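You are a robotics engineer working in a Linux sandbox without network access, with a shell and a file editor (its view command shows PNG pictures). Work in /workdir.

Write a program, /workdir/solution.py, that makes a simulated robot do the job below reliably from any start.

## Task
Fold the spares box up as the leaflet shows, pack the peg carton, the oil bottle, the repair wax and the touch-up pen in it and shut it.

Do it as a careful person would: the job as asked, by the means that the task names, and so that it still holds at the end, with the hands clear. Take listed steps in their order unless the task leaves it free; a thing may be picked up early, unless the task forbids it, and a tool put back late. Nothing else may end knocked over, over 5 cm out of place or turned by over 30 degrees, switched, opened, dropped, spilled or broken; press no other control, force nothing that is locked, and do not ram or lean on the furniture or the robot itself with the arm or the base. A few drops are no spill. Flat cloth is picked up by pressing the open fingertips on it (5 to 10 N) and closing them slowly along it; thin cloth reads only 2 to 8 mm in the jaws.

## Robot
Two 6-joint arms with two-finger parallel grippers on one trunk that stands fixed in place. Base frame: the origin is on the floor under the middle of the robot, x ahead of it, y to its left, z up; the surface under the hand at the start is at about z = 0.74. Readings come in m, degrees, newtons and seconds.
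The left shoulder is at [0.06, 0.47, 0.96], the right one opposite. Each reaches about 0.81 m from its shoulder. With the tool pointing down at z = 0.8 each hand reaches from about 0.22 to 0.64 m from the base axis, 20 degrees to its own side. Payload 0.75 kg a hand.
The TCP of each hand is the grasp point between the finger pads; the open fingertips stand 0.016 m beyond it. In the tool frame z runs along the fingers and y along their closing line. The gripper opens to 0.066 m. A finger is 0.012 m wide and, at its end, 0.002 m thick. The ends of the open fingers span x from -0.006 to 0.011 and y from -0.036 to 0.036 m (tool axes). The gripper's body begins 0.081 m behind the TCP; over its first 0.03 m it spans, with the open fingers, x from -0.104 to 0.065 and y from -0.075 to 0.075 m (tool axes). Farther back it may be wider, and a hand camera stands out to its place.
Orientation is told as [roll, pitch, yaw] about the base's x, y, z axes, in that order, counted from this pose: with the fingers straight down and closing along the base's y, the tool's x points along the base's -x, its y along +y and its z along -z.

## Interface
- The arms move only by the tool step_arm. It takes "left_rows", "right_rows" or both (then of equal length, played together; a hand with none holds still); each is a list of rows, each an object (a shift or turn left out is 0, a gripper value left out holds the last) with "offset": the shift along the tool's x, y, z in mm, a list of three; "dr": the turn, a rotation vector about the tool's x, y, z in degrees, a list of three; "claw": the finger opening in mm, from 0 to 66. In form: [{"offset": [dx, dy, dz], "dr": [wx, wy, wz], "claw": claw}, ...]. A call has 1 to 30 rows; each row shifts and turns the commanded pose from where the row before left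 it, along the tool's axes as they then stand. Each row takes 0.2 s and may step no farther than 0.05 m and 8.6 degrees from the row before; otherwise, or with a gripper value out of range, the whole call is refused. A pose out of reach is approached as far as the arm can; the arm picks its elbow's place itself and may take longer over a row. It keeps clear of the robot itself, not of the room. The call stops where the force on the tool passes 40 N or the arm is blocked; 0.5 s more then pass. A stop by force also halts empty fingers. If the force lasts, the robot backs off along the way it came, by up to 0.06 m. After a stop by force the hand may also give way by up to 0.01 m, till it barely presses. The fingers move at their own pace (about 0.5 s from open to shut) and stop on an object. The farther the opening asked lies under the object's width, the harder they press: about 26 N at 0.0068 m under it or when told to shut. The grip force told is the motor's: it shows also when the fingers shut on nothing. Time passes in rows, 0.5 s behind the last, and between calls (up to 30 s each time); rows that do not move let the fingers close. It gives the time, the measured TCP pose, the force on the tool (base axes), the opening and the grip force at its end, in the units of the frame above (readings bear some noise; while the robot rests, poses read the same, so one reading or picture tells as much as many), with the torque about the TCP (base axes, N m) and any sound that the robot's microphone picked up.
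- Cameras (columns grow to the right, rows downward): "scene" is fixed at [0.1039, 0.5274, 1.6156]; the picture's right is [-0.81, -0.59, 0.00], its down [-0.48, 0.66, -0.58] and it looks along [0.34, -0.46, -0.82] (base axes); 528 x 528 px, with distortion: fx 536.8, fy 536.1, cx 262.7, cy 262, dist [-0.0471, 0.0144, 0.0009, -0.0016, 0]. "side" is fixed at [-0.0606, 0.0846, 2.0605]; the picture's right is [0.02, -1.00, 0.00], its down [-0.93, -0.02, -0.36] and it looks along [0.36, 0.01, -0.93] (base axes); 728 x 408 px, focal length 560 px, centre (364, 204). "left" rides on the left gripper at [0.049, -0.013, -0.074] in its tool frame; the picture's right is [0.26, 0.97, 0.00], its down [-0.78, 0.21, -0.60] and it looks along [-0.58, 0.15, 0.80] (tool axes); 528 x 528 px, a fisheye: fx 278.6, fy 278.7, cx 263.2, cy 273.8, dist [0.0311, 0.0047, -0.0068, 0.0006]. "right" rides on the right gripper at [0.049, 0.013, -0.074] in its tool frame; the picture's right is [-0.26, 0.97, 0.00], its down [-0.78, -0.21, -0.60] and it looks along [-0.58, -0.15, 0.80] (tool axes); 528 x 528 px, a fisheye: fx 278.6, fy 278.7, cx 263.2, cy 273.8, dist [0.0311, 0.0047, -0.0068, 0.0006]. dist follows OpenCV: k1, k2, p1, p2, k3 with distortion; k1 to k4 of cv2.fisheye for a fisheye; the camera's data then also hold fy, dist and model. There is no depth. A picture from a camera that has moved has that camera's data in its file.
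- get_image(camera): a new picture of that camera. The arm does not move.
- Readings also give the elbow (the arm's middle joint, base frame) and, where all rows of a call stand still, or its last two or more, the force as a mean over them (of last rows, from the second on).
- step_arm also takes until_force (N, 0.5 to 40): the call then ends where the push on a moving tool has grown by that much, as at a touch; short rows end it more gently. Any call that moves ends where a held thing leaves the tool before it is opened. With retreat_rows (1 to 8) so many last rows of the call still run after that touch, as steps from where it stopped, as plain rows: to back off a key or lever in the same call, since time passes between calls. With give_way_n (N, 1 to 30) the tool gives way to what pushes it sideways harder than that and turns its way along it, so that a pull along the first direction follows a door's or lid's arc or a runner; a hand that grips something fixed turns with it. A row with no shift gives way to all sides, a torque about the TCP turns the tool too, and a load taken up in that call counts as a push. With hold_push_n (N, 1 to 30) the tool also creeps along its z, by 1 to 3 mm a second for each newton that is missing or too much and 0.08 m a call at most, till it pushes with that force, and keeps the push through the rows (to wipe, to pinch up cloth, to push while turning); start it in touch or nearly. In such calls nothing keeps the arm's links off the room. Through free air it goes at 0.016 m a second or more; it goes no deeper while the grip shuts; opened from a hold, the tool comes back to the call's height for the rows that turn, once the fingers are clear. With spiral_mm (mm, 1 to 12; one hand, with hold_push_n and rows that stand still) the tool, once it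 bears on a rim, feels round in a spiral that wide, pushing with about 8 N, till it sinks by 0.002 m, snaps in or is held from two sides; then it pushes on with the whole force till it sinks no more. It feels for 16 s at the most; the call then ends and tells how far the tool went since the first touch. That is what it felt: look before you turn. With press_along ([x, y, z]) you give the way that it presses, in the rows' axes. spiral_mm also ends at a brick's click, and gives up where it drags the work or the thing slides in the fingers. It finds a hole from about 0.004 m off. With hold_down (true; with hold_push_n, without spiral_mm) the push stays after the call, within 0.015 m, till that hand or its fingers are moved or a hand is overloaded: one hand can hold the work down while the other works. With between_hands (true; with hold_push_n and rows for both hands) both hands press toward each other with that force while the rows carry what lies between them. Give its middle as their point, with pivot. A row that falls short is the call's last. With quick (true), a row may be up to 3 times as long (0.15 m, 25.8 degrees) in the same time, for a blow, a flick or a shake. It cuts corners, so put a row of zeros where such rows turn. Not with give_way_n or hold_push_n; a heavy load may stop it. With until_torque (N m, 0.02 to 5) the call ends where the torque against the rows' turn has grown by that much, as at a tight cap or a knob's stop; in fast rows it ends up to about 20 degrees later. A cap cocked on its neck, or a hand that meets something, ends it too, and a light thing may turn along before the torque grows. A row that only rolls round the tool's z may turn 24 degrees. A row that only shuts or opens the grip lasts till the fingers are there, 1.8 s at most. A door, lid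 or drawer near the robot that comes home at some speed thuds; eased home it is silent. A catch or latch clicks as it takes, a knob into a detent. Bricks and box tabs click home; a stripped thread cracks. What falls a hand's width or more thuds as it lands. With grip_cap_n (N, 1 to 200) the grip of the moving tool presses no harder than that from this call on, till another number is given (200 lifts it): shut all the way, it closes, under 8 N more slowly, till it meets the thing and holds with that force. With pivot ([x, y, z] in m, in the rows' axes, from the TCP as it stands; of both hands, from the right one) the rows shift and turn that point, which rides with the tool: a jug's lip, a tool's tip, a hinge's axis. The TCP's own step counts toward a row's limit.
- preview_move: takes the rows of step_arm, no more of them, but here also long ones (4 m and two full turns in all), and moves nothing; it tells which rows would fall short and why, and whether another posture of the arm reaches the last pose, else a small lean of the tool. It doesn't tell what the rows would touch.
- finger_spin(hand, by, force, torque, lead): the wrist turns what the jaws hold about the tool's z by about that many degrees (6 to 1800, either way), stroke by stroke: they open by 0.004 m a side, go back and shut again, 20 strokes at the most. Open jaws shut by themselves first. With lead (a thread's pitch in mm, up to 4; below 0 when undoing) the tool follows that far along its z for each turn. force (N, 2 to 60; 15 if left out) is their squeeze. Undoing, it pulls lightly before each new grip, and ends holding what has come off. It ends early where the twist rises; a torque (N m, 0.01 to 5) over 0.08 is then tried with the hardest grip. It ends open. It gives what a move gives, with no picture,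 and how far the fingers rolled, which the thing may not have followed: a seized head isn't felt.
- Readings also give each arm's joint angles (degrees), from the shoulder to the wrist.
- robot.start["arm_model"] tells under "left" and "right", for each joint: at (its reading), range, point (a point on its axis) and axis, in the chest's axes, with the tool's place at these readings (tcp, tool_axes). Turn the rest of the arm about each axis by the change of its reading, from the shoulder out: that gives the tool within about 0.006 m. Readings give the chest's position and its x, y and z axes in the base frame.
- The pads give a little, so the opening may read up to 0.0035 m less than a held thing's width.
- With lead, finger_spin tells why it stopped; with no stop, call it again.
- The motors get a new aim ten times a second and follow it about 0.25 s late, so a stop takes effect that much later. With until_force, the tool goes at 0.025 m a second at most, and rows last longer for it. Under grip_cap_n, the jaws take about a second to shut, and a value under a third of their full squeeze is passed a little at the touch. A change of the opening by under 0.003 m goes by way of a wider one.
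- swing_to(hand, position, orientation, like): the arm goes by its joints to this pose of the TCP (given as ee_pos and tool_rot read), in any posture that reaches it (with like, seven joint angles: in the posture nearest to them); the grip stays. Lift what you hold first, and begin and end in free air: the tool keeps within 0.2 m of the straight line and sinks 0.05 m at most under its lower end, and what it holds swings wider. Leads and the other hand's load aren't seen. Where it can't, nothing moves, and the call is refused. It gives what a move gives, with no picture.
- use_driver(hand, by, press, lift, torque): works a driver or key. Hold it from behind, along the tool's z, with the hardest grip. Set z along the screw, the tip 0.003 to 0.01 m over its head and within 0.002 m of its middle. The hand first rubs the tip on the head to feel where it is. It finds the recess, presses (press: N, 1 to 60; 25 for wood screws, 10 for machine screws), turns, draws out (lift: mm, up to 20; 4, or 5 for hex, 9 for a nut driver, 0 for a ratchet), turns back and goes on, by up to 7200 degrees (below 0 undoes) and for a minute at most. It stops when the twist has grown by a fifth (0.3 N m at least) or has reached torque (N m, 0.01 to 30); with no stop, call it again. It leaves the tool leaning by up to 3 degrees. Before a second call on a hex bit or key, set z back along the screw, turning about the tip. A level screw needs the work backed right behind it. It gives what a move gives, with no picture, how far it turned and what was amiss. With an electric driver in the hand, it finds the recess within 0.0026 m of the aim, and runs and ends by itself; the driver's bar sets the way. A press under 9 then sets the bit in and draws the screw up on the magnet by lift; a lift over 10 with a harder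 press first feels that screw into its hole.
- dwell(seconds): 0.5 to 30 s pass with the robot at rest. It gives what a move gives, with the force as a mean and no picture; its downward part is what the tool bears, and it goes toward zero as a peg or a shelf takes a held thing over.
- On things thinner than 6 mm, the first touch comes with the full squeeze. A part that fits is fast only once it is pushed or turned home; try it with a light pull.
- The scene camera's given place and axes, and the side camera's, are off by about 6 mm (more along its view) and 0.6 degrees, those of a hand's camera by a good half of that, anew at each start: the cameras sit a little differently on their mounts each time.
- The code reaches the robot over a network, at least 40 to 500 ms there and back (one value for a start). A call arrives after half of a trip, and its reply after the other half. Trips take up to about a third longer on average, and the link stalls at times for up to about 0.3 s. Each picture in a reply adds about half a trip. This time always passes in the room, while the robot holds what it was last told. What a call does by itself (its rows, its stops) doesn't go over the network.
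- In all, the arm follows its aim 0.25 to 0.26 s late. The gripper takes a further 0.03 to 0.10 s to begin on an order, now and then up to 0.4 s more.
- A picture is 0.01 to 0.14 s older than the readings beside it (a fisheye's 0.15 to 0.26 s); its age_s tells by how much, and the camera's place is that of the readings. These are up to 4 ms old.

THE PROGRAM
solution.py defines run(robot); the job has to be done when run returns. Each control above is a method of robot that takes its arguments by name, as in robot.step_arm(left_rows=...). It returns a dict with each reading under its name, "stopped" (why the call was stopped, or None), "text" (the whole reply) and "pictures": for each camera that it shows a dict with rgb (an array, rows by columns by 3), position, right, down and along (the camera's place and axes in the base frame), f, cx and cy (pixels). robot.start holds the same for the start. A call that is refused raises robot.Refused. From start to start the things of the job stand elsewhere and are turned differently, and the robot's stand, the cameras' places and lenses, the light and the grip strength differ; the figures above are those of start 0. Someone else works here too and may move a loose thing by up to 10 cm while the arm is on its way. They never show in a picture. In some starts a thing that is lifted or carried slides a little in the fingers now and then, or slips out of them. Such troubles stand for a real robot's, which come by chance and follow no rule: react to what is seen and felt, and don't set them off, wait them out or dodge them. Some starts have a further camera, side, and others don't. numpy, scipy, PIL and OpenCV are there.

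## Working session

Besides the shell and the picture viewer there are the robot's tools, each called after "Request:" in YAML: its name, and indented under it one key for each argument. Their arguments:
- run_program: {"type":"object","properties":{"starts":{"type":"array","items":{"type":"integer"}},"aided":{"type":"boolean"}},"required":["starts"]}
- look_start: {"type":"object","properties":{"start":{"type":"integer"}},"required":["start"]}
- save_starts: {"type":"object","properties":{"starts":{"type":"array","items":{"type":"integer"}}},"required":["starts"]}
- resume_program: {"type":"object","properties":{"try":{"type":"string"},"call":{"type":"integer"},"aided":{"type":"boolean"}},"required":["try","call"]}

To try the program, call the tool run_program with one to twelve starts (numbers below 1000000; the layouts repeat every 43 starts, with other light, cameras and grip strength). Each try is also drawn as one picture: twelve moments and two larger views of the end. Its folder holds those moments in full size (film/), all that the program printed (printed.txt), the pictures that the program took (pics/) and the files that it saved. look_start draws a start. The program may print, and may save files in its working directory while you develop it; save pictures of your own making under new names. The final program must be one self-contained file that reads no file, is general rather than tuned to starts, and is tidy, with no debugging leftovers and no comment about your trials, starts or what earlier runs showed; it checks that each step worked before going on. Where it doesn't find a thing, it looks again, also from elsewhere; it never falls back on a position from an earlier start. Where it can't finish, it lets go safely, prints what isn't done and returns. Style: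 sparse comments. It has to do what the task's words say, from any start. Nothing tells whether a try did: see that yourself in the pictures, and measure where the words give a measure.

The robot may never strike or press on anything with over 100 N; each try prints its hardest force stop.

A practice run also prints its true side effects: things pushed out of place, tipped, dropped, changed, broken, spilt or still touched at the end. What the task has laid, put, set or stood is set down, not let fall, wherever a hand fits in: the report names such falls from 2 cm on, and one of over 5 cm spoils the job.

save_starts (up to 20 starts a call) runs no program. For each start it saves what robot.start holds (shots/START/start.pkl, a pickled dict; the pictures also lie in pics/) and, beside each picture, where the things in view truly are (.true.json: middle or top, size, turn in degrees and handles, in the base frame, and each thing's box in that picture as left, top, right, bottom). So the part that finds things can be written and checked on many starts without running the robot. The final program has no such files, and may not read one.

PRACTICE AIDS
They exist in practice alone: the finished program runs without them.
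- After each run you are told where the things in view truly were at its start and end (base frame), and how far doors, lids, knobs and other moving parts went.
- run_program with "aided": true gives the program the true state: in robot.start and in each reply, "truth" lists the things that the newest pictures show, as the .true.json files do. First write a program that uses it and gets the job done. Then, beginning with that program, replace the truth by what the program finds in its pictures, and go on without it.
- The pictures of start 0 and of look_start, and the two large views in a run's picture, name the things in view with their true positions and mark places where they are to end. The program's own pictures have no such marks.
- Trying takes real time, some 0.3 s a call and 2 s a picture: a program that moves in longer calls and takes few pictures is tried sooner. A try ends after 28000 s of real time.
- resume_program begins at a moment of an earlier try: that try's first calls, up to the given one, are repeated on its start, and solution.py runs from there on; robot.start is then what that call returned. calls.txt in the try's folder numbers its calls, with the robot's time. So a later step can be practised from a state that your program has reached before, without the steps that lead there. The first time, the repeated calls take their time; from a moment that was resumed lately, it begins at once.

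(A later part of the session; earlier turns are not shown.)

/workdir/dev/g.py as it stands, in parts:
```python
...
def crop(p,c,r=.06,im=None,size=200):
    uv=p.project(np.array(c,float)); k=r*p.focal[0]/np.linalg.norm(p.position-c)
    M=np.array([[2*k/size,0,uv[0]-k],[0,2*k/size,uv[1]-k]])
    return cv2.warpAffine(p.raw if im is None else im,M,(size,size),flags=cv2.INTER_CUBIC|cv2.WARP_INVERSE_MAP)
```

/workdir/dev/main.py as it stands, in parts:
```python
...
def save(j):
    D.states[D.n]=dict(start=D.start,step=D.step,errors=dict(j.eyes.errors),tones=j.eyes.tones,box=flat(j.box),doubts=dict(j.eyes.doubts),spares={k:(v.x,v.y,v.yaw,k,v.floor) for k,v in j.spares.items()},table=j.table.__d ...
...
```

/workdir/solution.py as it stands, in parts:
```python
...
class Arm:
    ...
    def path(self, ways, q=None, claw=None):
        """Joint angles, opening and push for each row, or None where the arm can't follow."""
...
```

View /workdir/runs/061_start21/film.png

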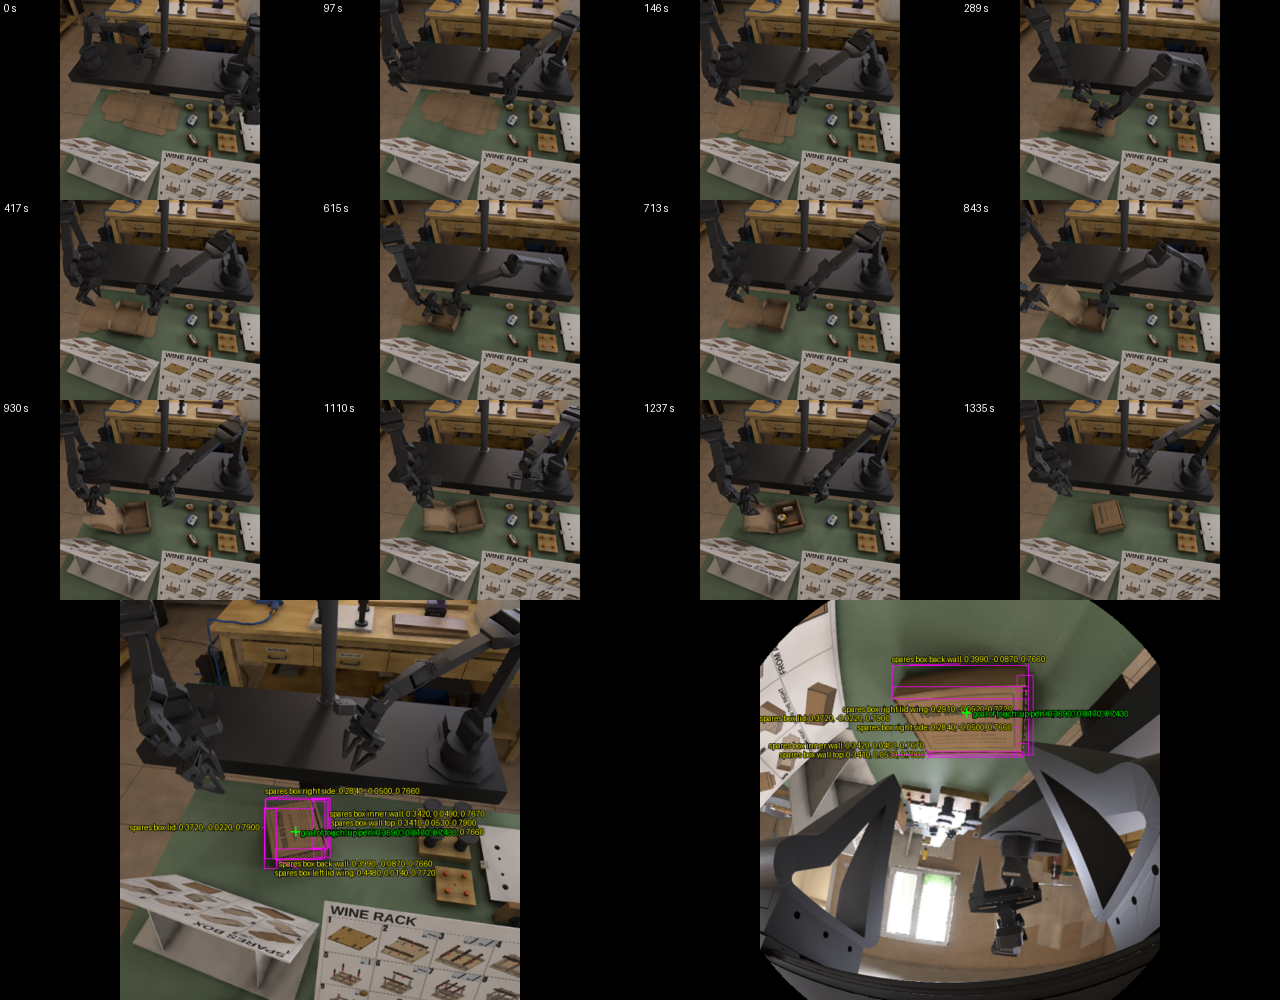

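```bash
cd /workdir && ls runs/061_start21 runs/061_start21/film && ls runs/061_start21/pics | grep png | tail -50 | tr '\n' ' '; sed -n 900,1300p solution.py
```

```text
runs/061_start21:
calls.txt
film
film.png
pics
printed.txt
solution.py

runs/061_start21/film:
00_0s.png
01_97s.png
02_146s.png
03_289s.png
04_417s.png
05_615s.png
06_713s.png
07_843s.png
08_930s.png
09_1110s.png
10_1237s.png
11_1335s.png
487_right.png 488_scene.png 494_right.png 507_left.png 508_right.png 509_scene.png 518_left.png 519_right.png 520_scene.png 526_right.png 545_left.png 546_right.png 547_scene.png 553_right.png 571_left.png 572_right.png 573_scene.png 579_right.png 591_left.png 592_right.png 593_scene.png 596_left.png 597_scene.png 598_side.png 599_right.png 602_left.png 609_left.png 619_left.png 624_left.png 625_right.png 626_scene.png 632_left.png 642_left.png 647_left.png 648_right.png 649_scene.png 655_left.png 665_left.png 670_left.png 671_right.png 672_scene.png 678_left.png 688_left.png 693_left.png 694_right.png 695_scene.png 704_right.png 724_left.png 725_right.png 726_scene.png         absent = max(picture.shows(picture.green, box.points()[::3]).mean() for picture in pictures)
        return worth.sum() / (len(worth) + 10) - 2 * max(absent - 0.012 * reach, 0)

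    def find_blank(self, pictures):
        layers = card_layers(pictures)
        boxes = [self.fit(pictures, locate(pictures, layers, self.box.moved(*move), 110, 25), PLACE, (15, 8, 4))
                 for move in corners((-40, 40), (-90, 90), (-25, 25))]
        box = max(boxes, key=lambda box: self.agreement(pictures, box, 5))
        if self.agreement(pictures, box, 5) < 0.35:
            return False
        self.box, self.pictures = box, pictures
        return True

    def calibrate(self, pictures):
        """Find the flat blank and learn the errors of cameras and joints from it. True if the pictures agree."""
        if not (self.find_blank([picture for picture in pictures if not picture.arm]) or self.find_blank(pictures[:2])):
            return False
        for picture in pictures:
            if picture in self.pictures:
                continue
            self.settle(picture)
            if picture.arm and sum(other.arm is picture.arm for other in self.pictures) < 2:
                self.fit([picture], self.box, {}, (30, 25, 20, 14, 9, 6, 4), True)
            self.pictures.append(picture)
            self.box = self.fit(self.pictures, self.box, PLACE, (10, 6, 3, 2), True)
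        return self.agreement(pictures, self.box, 2) > 0.55

    def expect(self, folds, place=None):
        """Note what the hands are about to change."""
        self.before = self.box
        self.box = (Box(*place, self.box.folds) if place else self.box).folded(folds)
        self.doubts.update(dict.fromkeys(folds, 30))

    def fix(self, folds):
        self.box = self.before = self.box.folded(folds)
        self.doubts = {name: doubt for name, doubt in self.doubts.items() if name not in folds}

    def look(self):
        self.pictures = [self.picture(name) for name in (*self.arms, 'scene')]
        self.box = self.before = self.track(self.pictures)
        self.doubts = dict.fromkeys(self.doubts, 7)

    def glance(self, arm):
        """Take up a small shift of the box, as the hand that is to work on it sees it."""
        picture = self.picture(arm.name)
        self.box = self.fit([picture], self.box, {'x': 4, 'y': 4, 'yaw': 1.5}, (8, 4, 2))
        if self.agreement([picture], self.box, 3) < 0.3:
            raise Failed('the box is not where it was')
        return picture

    def track(self, pictures):
        changed = [name for name, doubt in self.doubts.items() if doubt > 10]
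        steady = [name for name in NAMES if not any(name in family(other) for other in changed)]
        half_done = self.box.folded({name: (self.box.folds[name] + self.before.folds[name]) / 2 for name in changed})
        best = (0.4, None)
        for shift, guess in itertools.product((0, 40, 130), (self.box, half_done, self.before)):
            box = locate(pictures, card_layers(pictures), guess, shift, shift / 3)
            box = self.fit(pictures, box, PLACE, (14, 10, 6, 3), panels=steady)
            for name in sorted(self.doubts, key=NAMES.index):
                box = likeliest_fold(pictures, box, name, self.doubts[name])
            box = self.fit(pictures, box, {**PLACE, **dict.fromkeys(self.doubts, 4)}, (3, 2, 1))
            best = max(best, (self.agreement(pictures, box, 2) - 0.03 * bool(best[1]), box), key=lambda found: found[0])
            if best[0] > (0.58 if guess is self.before else 1 if 'lid' in changed else 0.68):
                break
        if best[1] is None:
            raise Failed('the box is not to be seen')
        return best[1]


FRONT = ('front', 'rim', 'inner', 'near tab', 'far tab')
AT_HAND, AFAR = (150, 180), (240, 270)


class Hands:
    """What the steps have in common: how the hands hold, touch, leave and look at the box."""

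    def __init__(self, robot):
        self.rig = Rig(robot)
        self.left, self.right = self.rig.arms
        self.eyes = Eyes(self.rig)
        self.move = self.rig.move
        self.table = None
        self.spares = {}

    @property
    def box(self):
        return self.eyes.box

    def begin(self, arm, plans, *others):
        return self.rig.begin(arm, list(plans), self.box.raised()[0], *others)

    def hand(self, arm, lean, tilt=0, spin=0):
        """Axes of a hand that leans to its own side, tilts to the far side and closes along the box's x."""
        return self.box.axes @ ry(tilt) @ rx(-arm.side * lean) @ rz(spin - arm.side * 90) @ DOWN

    def corner(self, axes, claw=0, toward=(0, 0, 0)):
        """From the lowest corner of the fingertip that lies that way to the middle between the tips."""
        return (axes[:, 0] * np.clip(axes[2, 0] * 20, -1, 1) * 5.5
                - axes[:, 1] * np.sign(axes[:, 1] @ self.box.axes @ toward) * claw / 2) * MM

    def touch(self, axes, box, panel, x, y, force=0.0, claw=0, finger=0):
        """A finger (or both, shut) at the outside of a panel, its tip over the given point of it."""
        rot = box.frames()[panel][0]
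        points = FINGERS[FINGERS[:, 1] * finger >= 0] @ axes.T @ rot / MM + [x, y, 0]
        tip = box.on(panel, x, y, -CARD / 2 - points[inside(PANELS[panel][3], points, 1), 2].max())
        return Way(tip - axes[:, 1] * finger * claw / 2 * MM, axes, claw, rot[:, 2] * force)

    def about(self, pivot, out, axes, radius, angle, inward=0.0, onward=0.0):
        """A fingertip at a panel that stands at that angle about a crease, pushing toward and round it."""
        radial, tangent = np.array(out) * cos(angle) + UP * sin(angle), UP * cos(angle) - np.array(out) * sin(angle)
        return Way(self.box.at(*(pivot + radial * radius)) + self.corner(axes, OPEN, out), axes, OPEN,
                   self.box.axes @ (onward * tangent - inward * radial), pace=10)

    def holds(self, arm, spots, force=15, leans=(36, 43, 28, 50), spins=(0,), height=CARD):
        plans = []
        for (x, y), spin, lean, tilt in itertools.product(spots, spins, leans, (0, -10, -20, 10, -30)):
            axes = self.hand(arm, lean, tilt, spin)
            spot = self.box.at(x, y, height) + self.corner(axes)
            plans.append([Way(spot + 0.03 * UP, axes, 0), Way(spot, pace=8), Way(push=-force * UP, rows=2)])
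        return plans

    def clear_of(self, holds):
        """The raised card, but for the front wall where that is what the hand is to hold."""
        at_front = abs(self.box.local(holds[0][1].at)[1] - HALF_Y) < 15
        return self.box.raised(*FRONT * int(at_front))

    def press(self, arm, holds, *others):
        self.move({arm: self.begin(arm, holds, self.clear_of(holds), *others)})
        self.rig.bear_down(arm)

    def work(self, arm, plans, holds):
        """Hold the card down with the other hand, where it leaves room, and bring this one to its work."""
        rig, holder, best = self.rig, self.rig.other(arm), (-1, None)
        for own, _, steps in itertools.islice(rig.ranked(arm, plans()), 6):
            swept = rig.swept(arm, steps)
            for room, _, _ in rig.options(holder, holds, swept, self.clear_of(holds)):
                best = max(best, (min(own, room), swept), key=lambda option: option[0])
                if room > min(own, 0.005):
                    break
            if best[0] >= min(own, 0.005):
                break
        if best[1] is None:
            raise NoRoom('the hands have no room side by side')
        self.make_way(arm)
        self.press(holder, holds, best[1])
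        self.eyes.glance(arm)
        return self.begin(arm, plans())

    def leave(self, arm):
        """Ease off, let go and draw the hand up."""
        tip, axes = arm.pose()
        let_go = [Way(), Way(claw=min(arm.width + 24, OPEN), rows=3)] if arm.width > arm.claw + 1.2 else []
        if not let_go and tip[2] > TABLE + 0.065:
            return
        arm.trim = np.zeros(6)
        home = unit(arm.shoulder - tip)
        for start, way in itertools.product((tip, tip + 0.004 * home, arm.aim()[0]), (UP, UP - axes[:, 2], UP + home)):
            ways = [Way(start, rows=2), *let_go, Way(start + way / way[2] * 0.02, pace=10),
                    Way(start + way / way[2] * max(0.02, TABLE + 0.075 - start[2]))]
            if arm.path(ways):
                return self.move({arm: ways})

    def views(self, arm, distances):
        options = itertools.product((125, 170, 215), distances, (-10, -50), (0, -15), (20, 32))
        return [[Way(self.box.at(x, y * arm.side, z), self.hand(arm, lean, tilt), OPEN)]
                for z, y, x, tilt, lean in options]

    def make_way(self, arm, distances=AT_HAND):
        self.begin(arm, self.views(arm, distances), (self.box.raised()[0], 0.03))

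    def inspect(self):
        """Take the hands off the box and see where it is and how its panels stand."""
        for tries in (2, 1, 0):
            try:
                for arm in sorted(self.rig.arms, key=lambda arm: -arm.tcp[2]):
                    self.leave(arm)
                for arm in sorted(self.rig.arms, key=lambda arm: -arm.tcp[2], reverse=tries == 1):
                    self.make_way(arm)
                return self.eyes.look()
            except Failed:
                if not tries:
                    raise


class Folder(Hands):
    """The single moves of the folding."""

    def drag(self, spots, goal):
        """Press on the flat card and slide it to the goal; it takes two hands to turn it."""
        start, plan = self.box, {}
        line = [Place(*place) for place in np.linspace((start.x, start.y, start.yaw), goal, 13)]
        for arm, options in spots.items():
            on_table = [spot for spot in options if start.at(*spot, 0)[0] > self.table.near + 0.03
                        and min(place.at(*spot, 0)[1] for place in line) > self.table.right + 0.02]
            plans = self.holds(arm, on_table, 7, (30, 40, 20) if arm is self.left else (0, 10, 20, 30))
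            for ways in plans:
                path = [place.at(*start.local(ways[1].at)) for place in line]
                pull = np.interp(norm(path[-1] - path[0]), (0, 0.05), (0, 3.5))
                ways += [Way(b, push=pull * unit(b - a) - 7 * UP) for a, b in zip(path, path[1:])]
            ways = self.begin(arm, plans)
            self.move({arm: ways[:2]})
            self.rig.bear_down(arm)
            plan[arm] = ways[2:]
        self.eyes.expect({}, goal)
        self.move(plan)
        self.catch_up(*spots)

    def catch_up(self, *arms):
        for _ in range(3):
            if max(norm((arm.aim()[0] - arm.pose()[0])[:2]) for arm in arms) < 0.004:
                break
            for arm in arms:
                self.rig.correct(arm, np.eye(3)[:2], 2)
            self.move({arm: [Way(push=arm.push)] for arm in arms})

    def square_up(self, goal):
        if abs(self.box.yaw - goal[2]) < 4 or self.box.y > goal[1] + 0.05:
            self.drag({self.right: [(0, -55)]}, (*goal[:2], self.box.yaw))
        else:
            self.drag({self.left: [(0, 145), (0, 110)], self.right: [(75, -150), (60, -190), (0, -215)]}, goal)

    def shift(self, s, place):
        """Take the tray by a side wall, which also sets that wall upright, and slide it to the given place."""
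        R, name, plans = self.right, f'{SIDE[s]} side', []
        spot, end = self.box.on(name, s * 116, -10), Place(*place).at(s * HALF_X, -10, 26)
        for lean in (15, 25, 5, 35):
            axes = self.hand(R, lean, -4 * s)
            plans.append([Way(spot + 0.045 * UP, axes, 40), Way(spot, pace=12), Way(claw=0, rows=5),
                          Way(end, rz(place[2] - self.box.yaw) @ axes, rows=3, pace=12), Way(rows=2),
                          Way(claw=40, rows=3), Way(end + 0.06 * UP)])
        ways = self.begin(R, plans, self.box.raised(*set(NAMES) - set(family('lid'))))
        self.eyes.expect({name: 86} if name in self.eyes.doubts else {}, place)
        self.move({R: ways[:-2]})
        self.catch_up(R)
        self.move({R: ways[-2:]})

    def ease_side(self, s):
        """Hold a side wall flat and raise the blank's other edge, so that the crease between takes a set."""
        arm = self.right if s < 0 else self.left
        holder, out, reach = self.rig.other(arm), (-s, 0, 0), 2 * HALF_X + WALL
        flat = self.box.folds[f'{SIDE[-s]} side'] < 6
        force = 7 if flat else 4

        def plans():
            for scoop, lean in itertools.product((8, 5), (28, 20, 36, 12, 44)):
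                def at(*stage):
                    return self.about((s * HALF_X, 0, -1), out, self.hand(arm, lean, -s * scoop), *stage)
                outside = at(reach + 7, 0)
                ways = [replace(outside, at=outside.at + 0.03 * UP)]
                for top in (24, 45)[not flat:]:
                    ways += [replace(outside, pace=6), replace(at(reach, 0, force), rows=5),
                             replace(at(reach, 0, force), rows=2),
                             *[at(reach, angle, force, 1.2) for angle in (1, 2, *np.linspace(4, top, top // 4))],
                             *[replace(at(reach, angle, force * 0.6), pace=20) for angle in range(top - 8, 7, -8)],
                             replace(at(reach + 8, 6), rows=3)]
                yield ways
        ways = self.work(arm, plans, self.holds(holder, [(s * 112, 0), (s * 112, 25 * holder.side)]))
        self.eyes.expect({'near side': 15, 'far side': 15 * (s > 0)})
        self.move({arm: ways, holder: [Way(push=holder.push, rows=5),
                                       Way(push=holder.push + self.box.axes @ out * force / 2, rows=5)]})

    def crease(self, arm, ways, seconds, folds):
        """Hold the fold at its deepest for a while: the last four waypoints let it spring back."""
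        self.eyes.expect(folds)
        self.move({arm: ways[:-4]})
        self.rig.dwell(seconds)
        self.move({arm: ways[-4:]})

    def fold_side(self, s):
        R, name = self.right, f'{SIDE[s]} side'

        def plans():
            rest = self.box.folds[name]
            first = max(rest - (12 if rest < 30 else 18), 0)
            for scoop, lean in itertools.product((14, 8, 4, 0, -5) if rest > 18 else (14, 8, 4), (28, 20, 36, 12, 44)):
                def at(*stage):
                    return self.about((s * HALF_X, -8, 0), (s, 0, 0), self.hand(R, lean, s * scoop), *stage)
                outside = at(WALL * cos(rest - first) + 9, first)
                yield [replace(outside, at=outside.at + 0.035 * UP), replace(outside, pace=6),
                       replace(at(44, first, 3), rows=3),
                       *[at(np.interp(angle, (0, 45), (43, 35)), angle, np.interp(angle, (20, 60), (3, 0)),
                            np.interp(angle, (0, 30, 120, 140), (2, 5, 7, 9)))
                         for angle in np.linspace(first + 7, 141, 19)],
                       replace(at(38, 100), rows=3), at(40, 70), at(45, 50), Way(at(45, 50).at + 0.05 * UP)]
        self.crease(R, self.work(R, plans, self.holds(self.left, [(0, 30), (-20, 45)])), 15,
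                    {name: 82, ear(s, 1): -6, ear(s, -1): -6})

    def ear_holds(self, arm, end):
        return self.holds(self.rig.other(arm), [(0, -30 * end), (-20, -45 * end), (0, 0)], 18, spins=(0, 90, -90))

    def fold_ear(self, s, end):
        """Start low and far out on the ear, so that it gives way before its side wall does."""
        arm = self.left if end > 0 else self.right
        side, name = f'{SIDE[s]} side', ear(s, end)

        def plans():
            first = self.box.folds[name] - 16
            for (scoop, late), lean in itertools.product(((8, 8), (3, 3), (2, -8)), (25, 18, 32, 10, 40, 47)):
                def at(angle, force=0.0):
                    box = self.box.folded({name: angle, side: np.interp(angle, (0, 30), (self.box.folds[side], 90))})
                    return self.touch(self.hand(arm, lean, s * np.interp(angle, (30, 110), (scoop, late))), box, name,
                                      s * np.interp(angle, (40, 100), (106, 114)),
                                      end * np.interp(angle, (30, 110), (117, 111)), force, 30, s * arm.side)
                outside = at(first)
                yield [replace(outside, at=outside.at + 0.05 * UP), replace(outside, pace=12),
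                       *[at(angle, np.interp(angle, (-20, 10, 130), (0, 2, 4)))
                         for angle in np.linspace(first + 8, 143 + 5 * s, 17)],
                       replace(at(100), rows=2), at(75), at(58), Way(at(58).at + 0.06 * UP)]
        self.crease(arm, self.work(arm, plans, self.ear_holds(arm, end)), 4, {side: 75, name: 80})

    def pinch_ear(self, s, end):
        """Push an ear on over with one finger and pinch it toward its side wall, which the other finger backs."""
        arm = self.left if end > 0 else self.right
        side, name = f'{SIDE[s]} side', ear(s, end)

        def plans():
            box, inward, first = self.box.folded({side: 90}), -s * self.box.axes[:, 0], self.box.folds[name] - 18
            for lean, tilt in itertools.product((25, 18, 32, 10, 40, 47), (0, -5)):
                def at(angle, pushing=False):
                    force = pushing * np.interp(angle, (first + 8, 120, 150), (0, 4, 7))
                    way = self.touch(axes, box.folded({name: angle}), name, s * 110, end * 114, force, 0,
                                     np.sign(axes[:, 1] @ inward))
                    claw = HALF_X + CARD / 2 - s * box.local(way.at)[0] + np.interp(angle, (80, 120, 140), (32, 18, 0))
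                    return replace(way, at=way.at - inward * claw / 2 * MM, claw=min(claw, OPEN),
                                   push=way.push - inward * (way.push @ inward) * (90 < angle < 135))
                axes = self.hand(arm, lean, tilt)
                yield [replace(at(first), at=at(first).at - 0.045 * axes[:, 2]), replace(at(first), pace=12),
                       *[at(angle, True) for angle in np.linspace(first + 8, 156, 14)],
                       replace(at(125), rows=3), replace(at(100), rows=2), at(70), Way(at(70).at - 0.05 * axes[:, 2])]
        holds = self.wall_holds() if self.box.folds['inner'] > 70 else self.ear_holds(arm, end)
        self.crease(arm, self.work(arm, plans, holds), 4, {name: 92})

    def ease_front(self):
        """Hold the front wall flat and tip the tray up by a side wall, so that the front crease takes a set."""
        R, pivot = self.right, np.array([0, HALF_Y, 0])

        def plans():
            grip, loose = np.array([HALF_X + 1, -12, 29]), self.box.on('far side', 119, -12)
            for lean, tilt in itertools.product((38, 30, 22, 46), (-4, -8)):
                def at(angle, force):
                    return Way(self.box.at(*(pivot + rx(-angle) @ (grip - pivot))), self.hand(R, lean - angle, tilt), 0,
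                               self.box.axes @ rx(-angle) @ UP * force, pace=10)
                yield [Way(loose + 0.04 * UP, self.hand(R, lean, tilt), 44), Way(loose, pace=12),
                       replace(at(0, 0), rows=5), *[at(angle, min(angle / 4, 3.5)) for angle in range(3, 40, 6)],
                       replace(at(42, 3.5), rows=10), *[at(angle, 0) for angle in (30, 20, 10, 2)],
                       Way(claw=44, rows=3)]
        ways = self.work(R, plans, self.holds(self.left, [(0, 108)]))
        self.eyes.expect({'front': 20, 'far side': 85})
        self.move({R: ways})

    def at_front(self, plan):
        """Hold the tray's floor and bring the left hand to the front wall, in any posture that serves."""
        def plans():
            return itertools.starmap(plan, itertools.product((-20, -28, -12, -34, -16, -6, -39), (-90, 90)))
        return self.work(self.left, plans, self.holds(self.right, [(0, -25), (15, -30)], spins=(-90, 90, 0)))

    def stroke(self, posture, y, z, claw, lean, *push):
        """The left hand with its inner fingertip at that y and z of the box, pushing along these two."""
        axes = self.hand(self.left, lean, *posture)
        return Way(self.box.at(-8, y, z) + self.corner(axes, claw, (0, -1, 0)), axes, claw,
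                   self.box.axes @ [0, *push], rows=3, pace=10)

    def raise_front(self):
        def plan(*posture):
            _, y, z = self.box.local(self.box.on('inner', 0, 176, -1.5))
            return [self.stroke(posture, *stage) for stage in (
                (y + 14, z + 25, 0, 30, 0, 0), (y + 12, max(z - 16, 4), 0, 30, 0, 0),
                (y - 6, max(z - 12, 6), 0, 30, -2, 0), (158, 32, 0, 30, -2, 1), (135, 60, 0, 28, -3, 1.5),
                (96, 80, 0, 24, -3, 1), (94, 80, 0, 24, -3, 1),
                (145, 60, 0, 28, 0, 0), (180, 55, 0, 30, 0, 0), (185, 85, 0, 30, 0, 0))]
        ways = self.at_front(plan)
        self.eyes.expect({'front': 40})
        self.move({self.left: ways})

    def crease_rim(self):
        """Take the inner wall and the rim loosely between the fingers, so that the lower of their creases gives."""
        def plan(*posture):
            def at(front, rim=0, claw=2, back=0.0):
                slope = self.box.axes @ rx(front + rim - 90) @ self.box.axes.T
                return Way(self.box.folded({'front': front}).on('front', -8, 124) + slope @ UP * back,
                           slope @ self.hand(self.left, 0, *posture), claw, pace=15)
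            rest = self.box.folds['front']
            bent = max(self.box.folds['rim'] + self.box.folds['inner'], 42 - rest)
            return [at(rest, bent, 44, 0.07), at(rest, bent, 44), replace(at(rest, bent), rows=5),
                    *[at(*stage) for stage in np.linspace((rest, bent), (10, 94), 14)],
                    at(25, 50), replace(at(25, 50, 30), rows=3), at(25, 50, 30, 0.03), at(25, 50, 30, 0.07)]
        self.crease(self.left, self.at_front(plan), 3, {'front': 25, 'rim': 48, 'inner': 5})

    def roll_front(self):
        """Stand the front wall up, roll its top over the ears and squeeze its two layers together."""
        L = self.left
        stages = [(165, 75, 0, 30, 0, 0), (160, 42, 0, 30, 0, 0), (135, 43, 0, 30, -2, 1), (106, 59, 0, 28, -3, 0),
                  (77, 65, 20, 22, -4, -2), (54, 59, 46, 12, -3, -5), (43, 49, 46, 6, -2, -9), (45, 38, 44, 3, 0, -11),
                  (50, 27, 30, 2, 0, -11), (54, 18, 25, 1, 0, -10), (56, 10, 23, 0, 0, -7), (73.5, 11, 0, 0, 0, 0)]
        *ways, squeeze = self.at_front(lambda *posture: [self.stroke(posture, *stage) for stage in stages])
        self.eyes.expect(dict.fromkeys(FRONT[:3], 85))
        self.move({L: ways})
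        for rise, rock in ((6, 3), (9, -4), (5, 6), (12, -6)):
            spot = np.r_[squeeze.at[:2], L.pose()[0][2] + rise * MM]
            # Under a lighter squeeze the fingers stroke the tabs down into their slots.
            pushes = [self.box.axes @ push for push in ((0, 0, -11), (0, rock, -15), (0, 0, -15))]
```

```bash
cd /workdir && cat > dev/endshots.py <<'E'
import sys, glob, os
from PIL import Image, ImageDraw
run = sys.argv[1]
dirs = sorted(glob.glob(f'/workdir/runs/{run}_start*'), key=lambda d: int(d.split('start')[-1]))
W = 330
sheet = Image.new('RGB', (4 * W, ((len(dirs) + 1) // 2) * W))
for i, d in enumerate(dirs):
    key = lambda p: int(os.path.basename(p).split('_')[0])
    rights = sorted(glob.glob(d + '/pics/*_right.png'), key=key)
    lefts = sorted(glob.glob(d + '/pics/*_left.png'), key=key)
    for k, p in enumerate((lefts[-2], lefts[-1])):
        im = Image.open(p).convert('RGB').crop((104, 10, 424, 330)).resize((W, W))
        im = im.point(lambda v: int(255 * (v / 255) ** 0.7))
        ImageDraw.Draw(im).text((4, 4), os.path.basename(d) + ' ' + os.path.basename(p), fill='yellow')
        sheet.paste(im, (((i % 2) * 2 + k) * W, (i // 2) * W))
sheet.save('/tmp/end.png')
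E
python3 dev/endshots.py 061; sed -n 1300,1790p solution.py
```

```text
            pushes = [self.box.axes @ push for push in ((0, 0, -11), (0, rock, -15), (0, 0, -15))]
            self.move({L: [Way(spot, claw=0, rows=5), *[Way(claw=6, push=push, rows=3) for push in pushes]]})
            if self.locked():
                break
            self.move({L: [replace(ways[-1], at=None, push=(0, 0, 0)), ways[-1]]})
        self.move({L: [Way(), Way(rows=2), Way(claw=OPEN, rows=3), Way(spot + 0.01 * self.box.axes[:, 1])]})

    def locked(self):
        """Whether the tabs have clicked home. From then on the front half of the tray stands square."""
        clicked = 'click' in self.rig.heard
        if clicked:
            self.eyes.fix(dict.fromkeys([*FRONT[:3], 'near side', 'far side', ear(1, 1), ear(-1, 1)], 90))
        return clicked

    def press_front(self):
        """Press on the wall's top, which sets the tabs all the way down in their slots."""
        self.press(self.left, self.holds(self.left, [(0, HALF_Y - 5)], 22, (20, 12, 28, 36), height=WALL + 3))
        self.rig.dwell(0.5)

    def raise_back(self):
        """Tip the tray up by its front wall while the table keeps the back wall flat."""
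        R, plans = self.right, []
        pivot, grip = np.array([0, -HALF_Y, 2]), np.array([0, HALF_Y - 3.3, 16])
        for tilt, spin in itertools.product((0, -10, -20), (-90, 90)):
            def at(angle, force=0.0):
                axes = self.box.axes @ rx(angle) @ self.box.axes.T @ self.hand(R, 0, tilt, spin)
                return Way(self.box.at(*(pivot + rx(angle) @ (grip - pivot))), axes, 0, -force * UP, pace=15)
            down = replace(at(0), claw=40, pace=12)
            above = replace(down, at=down.at + 0.055 * UP)
            plans.append([above, down, replace(at(0), rows=5),
                          *[at(angle, 3 + angle / 25) for angle in range(6, 97, 6)], replace(at(96, 7), rows=40),
                          *[at(angle) for angle in range(90, -1, -6)], replace(down, rows=3), above])
        self.make_way(self.left, AFAR)
        ways = self.begin(R, plans)
        self.eyes.expect({'back': 38})
        self.move({R: ways})

    def wall_holds(self):
        """Stand astride the front wall, press on the box's floor and grip the wall."""
        plans = []
        for tilt, spin in itertools.product((-20, -28, -10, -34), (90, -90)):
            axes = self.hand(self.left, 0, tilt, spin)
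            spot = self.box.at(0, HALF_Y - 3.3, CARD) + self.corner(axes)
            plans.append([Way(spot + 0.06 * UP, axes, 36), Way(spot + 0.004 * UP, pace=12), Way(claw=16, rows=2),
                          Way(spot, push=-15 * UP, rows=2), Way(claw=0, push=-15 * UP, rows=3)])
        return plans

    @staticmethod
    def gripping(box, name, beyond, along, slant, flip, claw=0, back=0.0):
        """Fingertips on both faces of a wing or the flap, coming from the lid's free end at a slant."""
        _, crease, out, _ = PANELS[name]
        rot = box.frames()[name][0]
        toward, across = rot @ [-sin(slant) * (out[0] or 1), cos(slant), 0], rot[:, 2] * flip
        spot = box.on(name, crease[0] + out[0] * beyond, along if out[0] else crease[1] - beyond)
        return Way(spot - back * toward, np.stack([np.cross(across, toward), across, toward], 1), claw, pace=15)

    def bend(self, name):
        """Grip a wing or the flap and turn it about its crease."""
        s = PANELS[name][2][0]
        approaches = list(itertools.product((24, 17, 11), (s,)) if s else itertools.product((0, -15, 15), (1, -1)))

        def plans():
            rest, back = self.box.folds[name], self.box.folds['back']
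            for top, approach in itertools.product((140, 128, 116), approaches):
                def at(angle, *more):
                    dip = 0 if s else np.interp(angle, (55, top), (0, back - 17))
                    box = self.box.folded({name: angle, 'back': back - dip})
                    return self.gripping(box, name, 22 if s else 11, -235, *approach, *more)
                yield [at(rest, 44, 0.04), at(rest, 44), replace(at(rest), rows=5),
                       *[at(angle) for angle in np.linspace(rest, top, 16)],
                       at(100), at(75), replace(at(75, 24), rows=3), at(75, 24, 0.04)]
        self.crease(self.right, self.work(self.right, plans, self.wall_holds()), 4, {name: 78})

    def wring(self, name):
        """Take a standing wing between its edge and its crease, and turn it on over."""
        s = PANELS[name][2][0]

        def plans():
            first = self.box.folds[name] - 10
            for slant in (24, 17, 11):
                def at(angle, *more):
                    way = self.gripping(self.box.folded({name: angle - 90}), name, -12, -215, slant, s, *more)
                    return replace(way, at=way.at + way.axes[:, 1] * s * np.interp(angle, (60, 90), (0.012, 0.019)))
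                yield [at(first, OPEN, 0.05), at(first, OPEN), replace(at(first, 28), rows=4),
                       *[at(angle, 28) for angle in np.linspace(first, 155, 15)],
                       at(130, 28), replace(at(130, OPEN), rows=3), at(110, OPEN), at(110, OPEN, 0.065)]
        self.crease(self.right, self.work(self.right, plans, self.wall_holds()), 2, {name: 95})

    def shut(self):
        """Push the lid over with one hand while the other leads the flap in behind the front wall."""
        L, R = self.left, self.right

        def plans():
            rest = self.box.folds['back'], self.box.folds['lid']
            for lean, tilt in itertools.product((55, 45), (0, -12)):
                def at(back, lid, force):
                    axes = self.hand(R, np.interp(back + lid, (70, 160), (lean + 10, lean - 20)), tilt)
                    return self.touch(axes, self.box.folded({'back': back, 'lid': lid}), 'lid', 0, -235, force)
                stages = [*np.linspace(rest, (90, max(rest[1], 36)), 7)[1:],
                          *np.linspace((90, max(rest[1], 42)), (90, 60), 4)]
                first = at(*rest, 0.5)
                yield [Way(first.at - 0.035 * self.box.axes[:, 1], first.axes, 0), first,
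                       *[at(*stage, 2.5) for stage in stages],
                       *[replace(at(90, lid, 3), rows=2) for lid in range(66, 91, 6)], replace(at(90, 90, 12), rows=4)]

        def finger(y, z, push=0):
            return Way(self.box.at(0, y, z), push=self.box.axes @ [0, -push, 0], rows=2, pace=10)
        ways = self.work(R, plans, self.holds(L, [(0, HALF_Y - 4)], 10, (48, 40), height=WALL + 3))
        self.eyes.expect({'back': 89, 'lid': 92, 'flap': 87})
        self.move({R: ways[:-6]})
        self.move({L: [finger(80, 60), finger(90, 90)]})
        self.move({R: ways[-6:-5]})
        self.move({L: [finger(70, 82, 2), finger(56, 82, 4)]})
        for way, y, z in zip(ways[-5:-2], (58, 62, 68), (66, 58, 58)):
            self.move({R: [way], L: [finger(y, z, 3)]})
        self.move({L: [finger(90, 66), finger(125, 90)]})
        if R.pose()[0][2] < R.aim()[0][2] + 0.012:
            self.move({R: ways[-2:]})


# Where the hands look from: x, y, z, lean, tilt, spin.
TOURS = {
    'right': [(0.33, -0.25, 0.97, 0, 0, -90), (0.38, -0.06, 0.95, 20, 0, -90), (0.45, -0.25, 0.87, 0, -10, -90),
              (0.30, -0.15, 0.86, 20, 0, -45), (0.42, -0.10, 0.85, 40, 0, 0), (0.34, -0.15, 0.87, 10, -10, 60),
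              (0.35, -0.26, 0.85, 0, 0, 0), (0.40, -0.20, 0.87, 50, -10, -60), (0.34, -0.32, 0.92, 10, 0, -30)],
    'left': [(0.33, 0.25, 0.98, 0, 0, 90), (0.47, 0.22, 0.95, 0, -5, 90), (0.45, 0.05, 0.92, 20, -10, 90),
             (0.28, 0.08, 0.91, 10, 0, 90), (0.33, -0.05, 0.86, 30, 0, 45), (0.42, -0.08, 0.85, 45, -10, 0),
             (0.32, -0.02, 0.86, 15, 0, 0), (0.38, -0.02, 0.87, 15, -20, -60), (0.36, 0.12, 0.93, 0, -10, -90),
             (0.36, 0.18, 0.94, 10, 0, 0)],
}
# The carton comes last: the fingers that set it down push its neighbours toward free room.
SLOTS = {'repair wax': (4, -46), 'oil bottle': (-48, 0), 'touch-up pen': (56, -2), 'peg carton': (8, 17)}


class Packer(Folder):
    """Finding and moving the spares."""

    def tour(self, arm):
        for *spot, lean, tilt, spin in TOURS[arm.name]:
            try:
                self.begin(arm, [[Way(np.array(spot), self.box.axes.T @ self.hand(arm, lean, tilt, spin), OPEN)]])
            except NoRoom:
                continue
            yield self.eyes.picture(arm.name)

    def mind(self, *but):
        """Tell the planner what stands on the table."""
        spares = [(cKDTree(spare.points()), 0.002 if spare.floor else 0.008)
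                  for name, spare in self.spares.items() if name not in but]
        self.rig.obstacles = [(self.table.clutter, 0.012), *spares]

    def search(self, *names):
        """Look for spares all over the table, from one place after another."""
        pictures = []
        for picture in self.tour(self.left):
            pictures.append(picture)
            if len(pictures) == 1:
                pictures += [self.eyes.picture(name) for name in (*self.eyes.fixed, 'right')]
                continue
            names = [name for name in names
                     if not self.note(find_spare(pictures, name, self.table.free, self.spares.get(name)))]
            if not names:
                return self.mind()
        raise Failed(f'the {names[0]} is nowhere to be seen')

    def note(self, spare):
        if spare:
            x, y, _ = self.box.local(spare.at(0, 0, 0))
            self.spares[spare.name] = replace(spare, floor=CARD * (abs(x) < HALF_X and abs(y) < HALF_Y))
        return spare

    def sighted(self, spare, picture=None):
        """Note where the left hand sees a spare that should lie under it."""
        around = self.table.free & (norm(CELLS - spare.at(0, 0, 0)) < 0.13)
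        return self.note(find_spare([picture or self.eyes.picture('left')], spare.name, around, spare))

    def peer(self):
        """Look down into the box and note how the spares lie in it."""
        poses = [self.hand(self.left, lean, -8, spin) for lean in (12, 0, 24) for spin in (0, 180, 90)]
        views = [[Way(self.box.at(0, 0, 25) - axes @ [0.025, -0.013, 0.12], axes, OPEN)] for axes in poses]
        self.make_way(self.right, AFAR)
        self.begin(self.left, views)
        picture = self.eyes.glance(self.left)
        lost = [name for name, spare in self.spares.items() if spare.floor and not self.sighted(spare, picture)]
        if lost:
            self.search(*lost)

    def grasp(self, spare, lean, tilt, spin, claw, lift=0.0):
        axes = spare.axes @ rz(spin) @ ry(lean) @ rx(tilt) @ DOWN
        _, width, height = SIZES[spare.name]
        low = height / 2 - 7 + abs(sin(lean)) * 5.5 + abs(sin(tilt)) * width / 2
        middle = height / 2 + 1
        tip = spare.at(0, 0, spare.floor + middle + lift) + axes[:, 2] / axes[2, 2] * (low - middle) * MM
        return Way(tip, axes, claw, pace=12)

    def grasps(self, spare):
        """The ways to take hold of a spare where it lies, the upright ones first."""
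        spins = range(0, 360, 30 if spare.name == 'repair wax' else 180)
        holds = itertools.product((0, 12, -12, 24, -24, 32, -32), (0, 10, -10, 20, -20), spins)
        for hold in sorted(holds, key=lambda hold: abs(hold[0]) + 3 * abs(hold[1])):
            for play in (24, 13):
                claw = min(SIZES[spare.name][1] + play, OPEN)
                ways = [self.grasp(spare, *hold, claw, 45), self.grasp(spare, *hold, claw)]
                if any(room > -0.004 for room, _, _ in self.rig.options(self.left, [ways], self.box.raised())):
                    yield hold, ways
                    break

    def transfers(self, spare, goals, lift):
        """Plans to carry a spare. In the box it touches down where there is most room, and slides to its place."""
        L, width = self.left, SIZES[spare.name][1]
        for (lean, tilt, spin), take in self.grasps(spare):
            for goal, flip in itertools.product(goals, (0, 180)):
                def there(height, claw=None, short=0):
                    place = goal.moved(*self.box.axes[:2, 1] * short, 0) if goal.floor else goal
                    return self.grasp(place, lean, 0, flip, claw, height)
                up, over = self.grasp(spare, lean, tilt, spin, None, lift), replace(there(lift, None, 8), pace=18)
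                for carry in ([replace(up, at=(up.at + over.at) / 2, pace=18), over], [over]):
                    ways = [*take, Way(claw=width, rows=5), up, *carry, there(30, None, 8),
                            replace(there(4, None, 8), pace=7), replace(there(2), pace=4),
                            replace(there(0), push=-4 * UP, rows=2), Way(claw=width + 6, rows=4), there(55)]
                    steps = next((option[2] for option in self.rig.options(L, [ways]) if option[0] > -0.004), None)
                    if steps and self.load_room(spare, take[-1], steps[len(L.path(take, steps[0][0])):]) > 0.004:
                        yield goal.moved(0, 0, flip - spin), ways

    def load_room(self, spare, grasp, steps):
        load = (spare.points() - grasp.at) @ grasp.axes
        poses = [self.left.forward(q) for q, _, _ in steps[10:]]
        return min(self.table.clutter.query(load @ axes.T + tip)[0].min() for tip, axes, _ in poses)

    def transfer(self, name, goals, lift):
        """Pick a spare up and set it down at one of the goals, or back where it was if the carrying is stopped."""
        L = self.left
        for _ in range(5):
            self.mind(name)
            spare = self.spares[name]
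            goal, ways = next(self.transfers(spare, goals, lift), (None, None))
            if goal is None:
                raise NoRoom(f'the left hand has no way to carry the {name}')
            ways = self.begin(L, [ways])
            self.settle(L)
            seen = self.sighted(spare)
            if not seen:
                self.search(name)
            elif np.percentile(cKDTree(spare.points()).query(seen.points())[0], 95) < 0.005:
                break
        else:
            raise Failed(f'the {name} is not where it seemed')
        self.move({L: [replace(ways[0], at=ways[0].at + seen.at(0, 0, 0) - spare.at(0, 0, 0)), Way(claw=0, rows=5)]})
        if L.width < 8:
            raise Failed(f'the fingers missed the {name}')
        try:
            self.move({L: ways[2:-5]})
        except Failed:
            if L.width > SIZES[name][1] - 6:
                self.move({L: [Way(np.r_[L.aim()[0][:2], ways[2].at[2]]), ways[2], replace(ways[0], claw=0)]})
            raise
        self.settle(L)
        self.move({L: ways[-5:]})
        self.note(goal)
        self.mind()

    def settle(self, arm):
        self.rig.correct(arm)
        self.move({arm: [Way()]})

    def packed(self, name):
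        """Whether a spare lies clear of the wings and the flap, and not on one that went in before it."""
        if not self.spares[name].floor:
            return False
        points = self.box.local(self.spares[name].points())[:, :2]
        under = [cKDTree(self.box.local(self.spares[other].points())[:, :2])
                 for other in itertools.takewhile(name.__ne__, SLOTS)]
        return (np.all(points > (-82, -82)) and np.all(points < (82, 58))
                and all(np.mean(tree.query(points)[0] < 2.5) < 0.08 for tree in under))

    def pack(self, name):
        self.make_way(self.right, AFAR)
        self.transfer(name, [Spare(*self.box.at(*SLOTS[name], 0)[:2], self.box.yaw + 90, name, CARD)], WALL + 15)
        self.peer()

    def set_aside(self, name, zone):
        """Move a spare to the nearest free place outside the zone."""
        spare, goals = self.spares[name], []
        others = cKDTree(np.vstack([other.points() for other in self.spares.values() if other is not spare]))
        spots = CELLS[::3, ::3][self.table.free[::3, ::3]]
        spots = spots[(spots[:, 0] > self.table.near + 0.06) & (norm((spots - self.left.shoulder)[:, :2]) < 0.61)]
        for spot, yaw in itertools.product(spots[spots[:, 1] < 0.35], (0, 45, 90, 135)):
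            goal = Spare(*spot[:2], yaw, name)
            points = goal.points()[::2]
            room = min(tree.query(points)[0].min() - margin
                       for tree, margin in ((zone, 0.014), (others, 0.018), (self.table.clutter, 0.018)))
            if room > 0:
                goals.append((norm(spot - spare.at(0, 0, 0)) - 8 * min(room, 0.02), goal))
        self.transfer(name, [goal for _, goal in sorted(goals, key=lambda option: option[0])[:20]], 40)
        if not self.sighted(self.spares[name]):
            self.search(name)


class Job(Packer):
    def survey(self):
        """Find the blank and the spares, and map the table."""
        for _ in range(3):
            self.eyes, pictures = Eyes(self.rig), []
            for arm in (self.right, self.left):
                pictures += [*self.tour(arm), *map(self.eyes.picture, self.eyes.fixed)]
            if self.eyes.calibrate(pictures):
                break
        else:
            raise Failed('the blank is nowhere to be seen')
        for arm in self.rig.arms:
            arm.error = self.eyes.errors[arm.name][6:]
            arm.joints = arm.joints + arm.error
        at_hand = norm(CELLS - [0.41, self.box.y + 0.26, TABLE]) < 0.3
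        views = [picture for picture in pictures if picture.arm is not self.right]
        self.spares = {name: spare for name in SIZES if (spare := find_spare(views, name, at_hand))}
        self.table = Table(pictures, [self.box, *self.spares.values()])
        self.eyes.brink = self.table.near + 0.005, self.table.right + 0.01
        self.mind()

    def places(self, *places, margin=0.085):
        return [(max(x, self.table.near + margin), y, yaw) for x, y, yaw in places]

    def taken(self, place):
        """Whether the box would touch something there."""
        loose = [spare.points() for spare in self.spares.values() if not spare.floor]
        others = cKDTree(np.vstack([self.table.clutter.data, *loose]))
        return others.query(Box(*place, self.box.folds).points())[0].min() < 0.008

    def go(self, place, tries=1):
        self.ensure(lambda: self.stands(*place), (), self.bring, place, tries=tries)

    def stands(self, x, y, yaw):
        return abs(self.box.x - x) < 0.007 and abs(self.box.y - y) < 0.01 and abs(self.box.yaw - yaw) < 4

    def bring(self, place):
        walls = sorted((s for s in SIDE if self.box.folds[f'{SIDE[s]} side'] > 55),
                       key=lambda s: self.box.folds[f'{SIDE[s]} side'])
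        if not walls:
            return self.square_up(place)
        try:
            self.shift(walls[0], place)
        except NoRoom:
            self.shift(walls[-1], place)

    def attempt(self, action, *args):
        """Do something and look at what came of it. Returns what went wrong, if anything."""
        trouble, box, aboard = None, self.box, [spare for spare in self.spares.values() if spare.floor]
        try:
            action(*args)
        except Failed as failure:
            print(f'{action.__name__}: {failure}')
            trouble = failure
        self.mind()
        self.inspect()
        for spare in aboard:
            if self.spares[spare.name] is spare:
                x, y, _ = self.box.at(*box.local(spare.at(0, 0, 0)))
                self.note(Spare(x, y, spare.yaw + self.box.yaw - box.yaw, spare.name))
        self.mind()
        return trouble

    def ensure(self, done, places, action, *args, tries=3):
        """Repeat an action till it shows, and move the box on to the next place where the hands lack room."""
        while tries and not done():
            if isinstance(self.attempt(action, *args), NoRoom) and places:
                place, *places = sorted(places, key=lambda place: (self.taken(place), self.stands(*place)))
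                self.attempt(self.bring, place)
            else:
                tries -= 1
        return done()

    def fold(self, name, least, places, action, *args, enough=None):
        self.ensure(lambda: self.box.folds[name] > least, places, action, *args)
        if self.box.folds[name] <= (least if enough is None else enough):
            raise Failed(f'the {name} stands at only {self.box.folds[name]:.0f} degrees')

    def lay_out(self):
        """Lay the blank square between the hands, with the spares out of its way."""
        def zone(y):
            fingers = corners(np.linspace(0.365, 0.395, 5), [y + 0.205], [TABLE + 0.02])
            return cKDTree(np.vstack([fingers, *[Box(x - dx, y, 0, self.box.folds).points() for dx in (0, 0.025)]]))

        def in_zone(y):
            return [name for name, spare in self.spares.items() if zone(y).query(spare.points())[0].min() < 0.008]
        x = self.flat_place[0]
        for name in in_zone(-0.14):
            self.ensure(lambda: name not in in_zone(-0.14), (), self.set_aside, name, zone(-0.135), tries=2)
        self.go(self.flat_place, 6)

    @property
    def flat_place(self):
        return max(0.398, self.table.near + 0.15), -0.14, 0

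    def raise_sides(self):
        x, y, _ = self.flat_place
        places = [(x, y, 0), (x - 0.008, y + 0.015, 0), (x + 0.008, y + 0.015, 0)]
        for s in (-1, 1):
            self.fold(f'{SIDE[s]} side', 8, places, self.ease_side, s, enough=5)
        for s in (1, -1):
            self.fold(f'{SIDE[s]} side', 72, places, self.fold_side, s, enough=60)

    def fold_ears(self):
        for s, end in ((-1, -1), (-1, 1), (1, -1), (1, 1)):
            places = self.places(*[(0.4 - s * dx, y, 0) for dx, y in ((0.015, -0.135), (0.025, -0.12), (0.035, -0.11))])
            self.fold(ear(s, end), 50, places, self.fold_ear, s, end)
            self.fold(ear(s, end), 68 if end > 0 else 50, places, self.pinch_ear, s, end, enough=50)

    def fold_front(self):
        places = self.places((0.37, -0.135, -6), (0.375, -0.148, -13), (0.36, -0.155, -14), (0.37, -0.115, -5),
                             (0.385, -0.14, -18))
        self.fold('front', 6, self.places((0.385, -0.135, 0), (0.37, -0.15, 0)), self.ease_front, enough=4)
        self.go(places[0])
        self.fold('front', 22, places, self.raise_front)
        if not self.ensure(lambda: self.box.folds['rim'] + self.box.folds['inner'] > 35, places, self.crease_rim):
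            raise Failed('the top of the front wall does not keep its fold')
        for _ in range(3):
            for s in SIDE:
                self.fold(f'{SIDE[s]} side', 78, (), self.shift, s, places[0], enough=70)
            self.ensure(self.locked, places, self.roll_front, tries=1)
            if self.box.folds['front'] > 80:
                self.attempt(self.press_front)
            if self.locked():
                return
        raise Failed('the tabs did not click home')

    def fold_back(self):
        self.go(*self.places((0.37, -0.1, -3)))
        for s in (1, -1):
            places = self.places((0.385 - s * 0.015, -0.1, 0), (0.385, -0.085, 0))
            self.fold(ear(s, -1), 87, places, self.pinch_ear, s, -1, enough=80)
        self.fold('back', 25, self.places((0.37, -0.105, -3), (0.38, -0.12, 0)), self.raise_back)

    def fold_lid(self):
        for s in (1, -1):
            name = f'{SIDE[s]} wing'
            places = self.places((0.37, -0.1, -3), (0.36, -0.09, -8)) if s > 0 else self.last_places
            if s < 0:
                self.go(places[0])
            self.fold(name, 55, places, self.bend, name)
            self.fold(name, 88, places, self.wring, name, enough=82)
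        self.fold('flap', 62, self.last_places, self.bend, 'flap', enough=50)

    @property
    def last_places(self):
        return self.places((0.39, -0.08, 18), (0.38, -0.065, 22), (0.4, -0.07, 12), margin=0.1)

    def pack_spares(self):
        places = self.places((0.355, -0.03, 20), (0.36, -0.055, 18), (0.37, -0.065, 10), margin=0.1) + self.last_places
        self.search(*SIZES)
        for name in [*SLOTS, *SLOTS]:
            self.ensure(lambda: self.packed(name), places, self.pack, name, tries=2)
        for name in SLOTS:
            if not self.spares[name].floor:
                raise Failed(f'the {name} is not in the box')

    def is_shut(self):
        return self.box.folds['back'] > 82 and self.box.folds['back'] + self.box.folds['lid'] > 177

    def shut_lid(self):
        if not self.ensure(self.is_shut, self.last_places, self.shut):
            raise Failed('the lid does not stay shut')

    def steps(self):
        return [self.survey, self.lay_out, self.raise_sides, self.fold_ears, self.fold_front, self.fold_back,
                self.fold_lid, self.pack_spares, self.shut_lid]

    def withdraw(self):
        """Open the hands and take them clear of the work."""
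        for arm in self.rig.arms:
            try:
                self.leave(arm)
                self.begin(arm, self.views(arm, (240, 200, 160))[::-1])
            except Failed as failure:
                print(f'The {arm.name} hand is not clear: {failure}')


def run(robot):
    job = Job(robot)
    steps = job.steps()
    try:
        while steps:
            steps[0]()
            del steps[0]
        print('The box is folded, packed and shut.')
    except (Failed, robot.Refused) as failure:
        print(f'Stopped: {failure}. Not done:', ', '.join(step.__name__.replace('_', ' ') for step in steps))
    job.withdraw()
```

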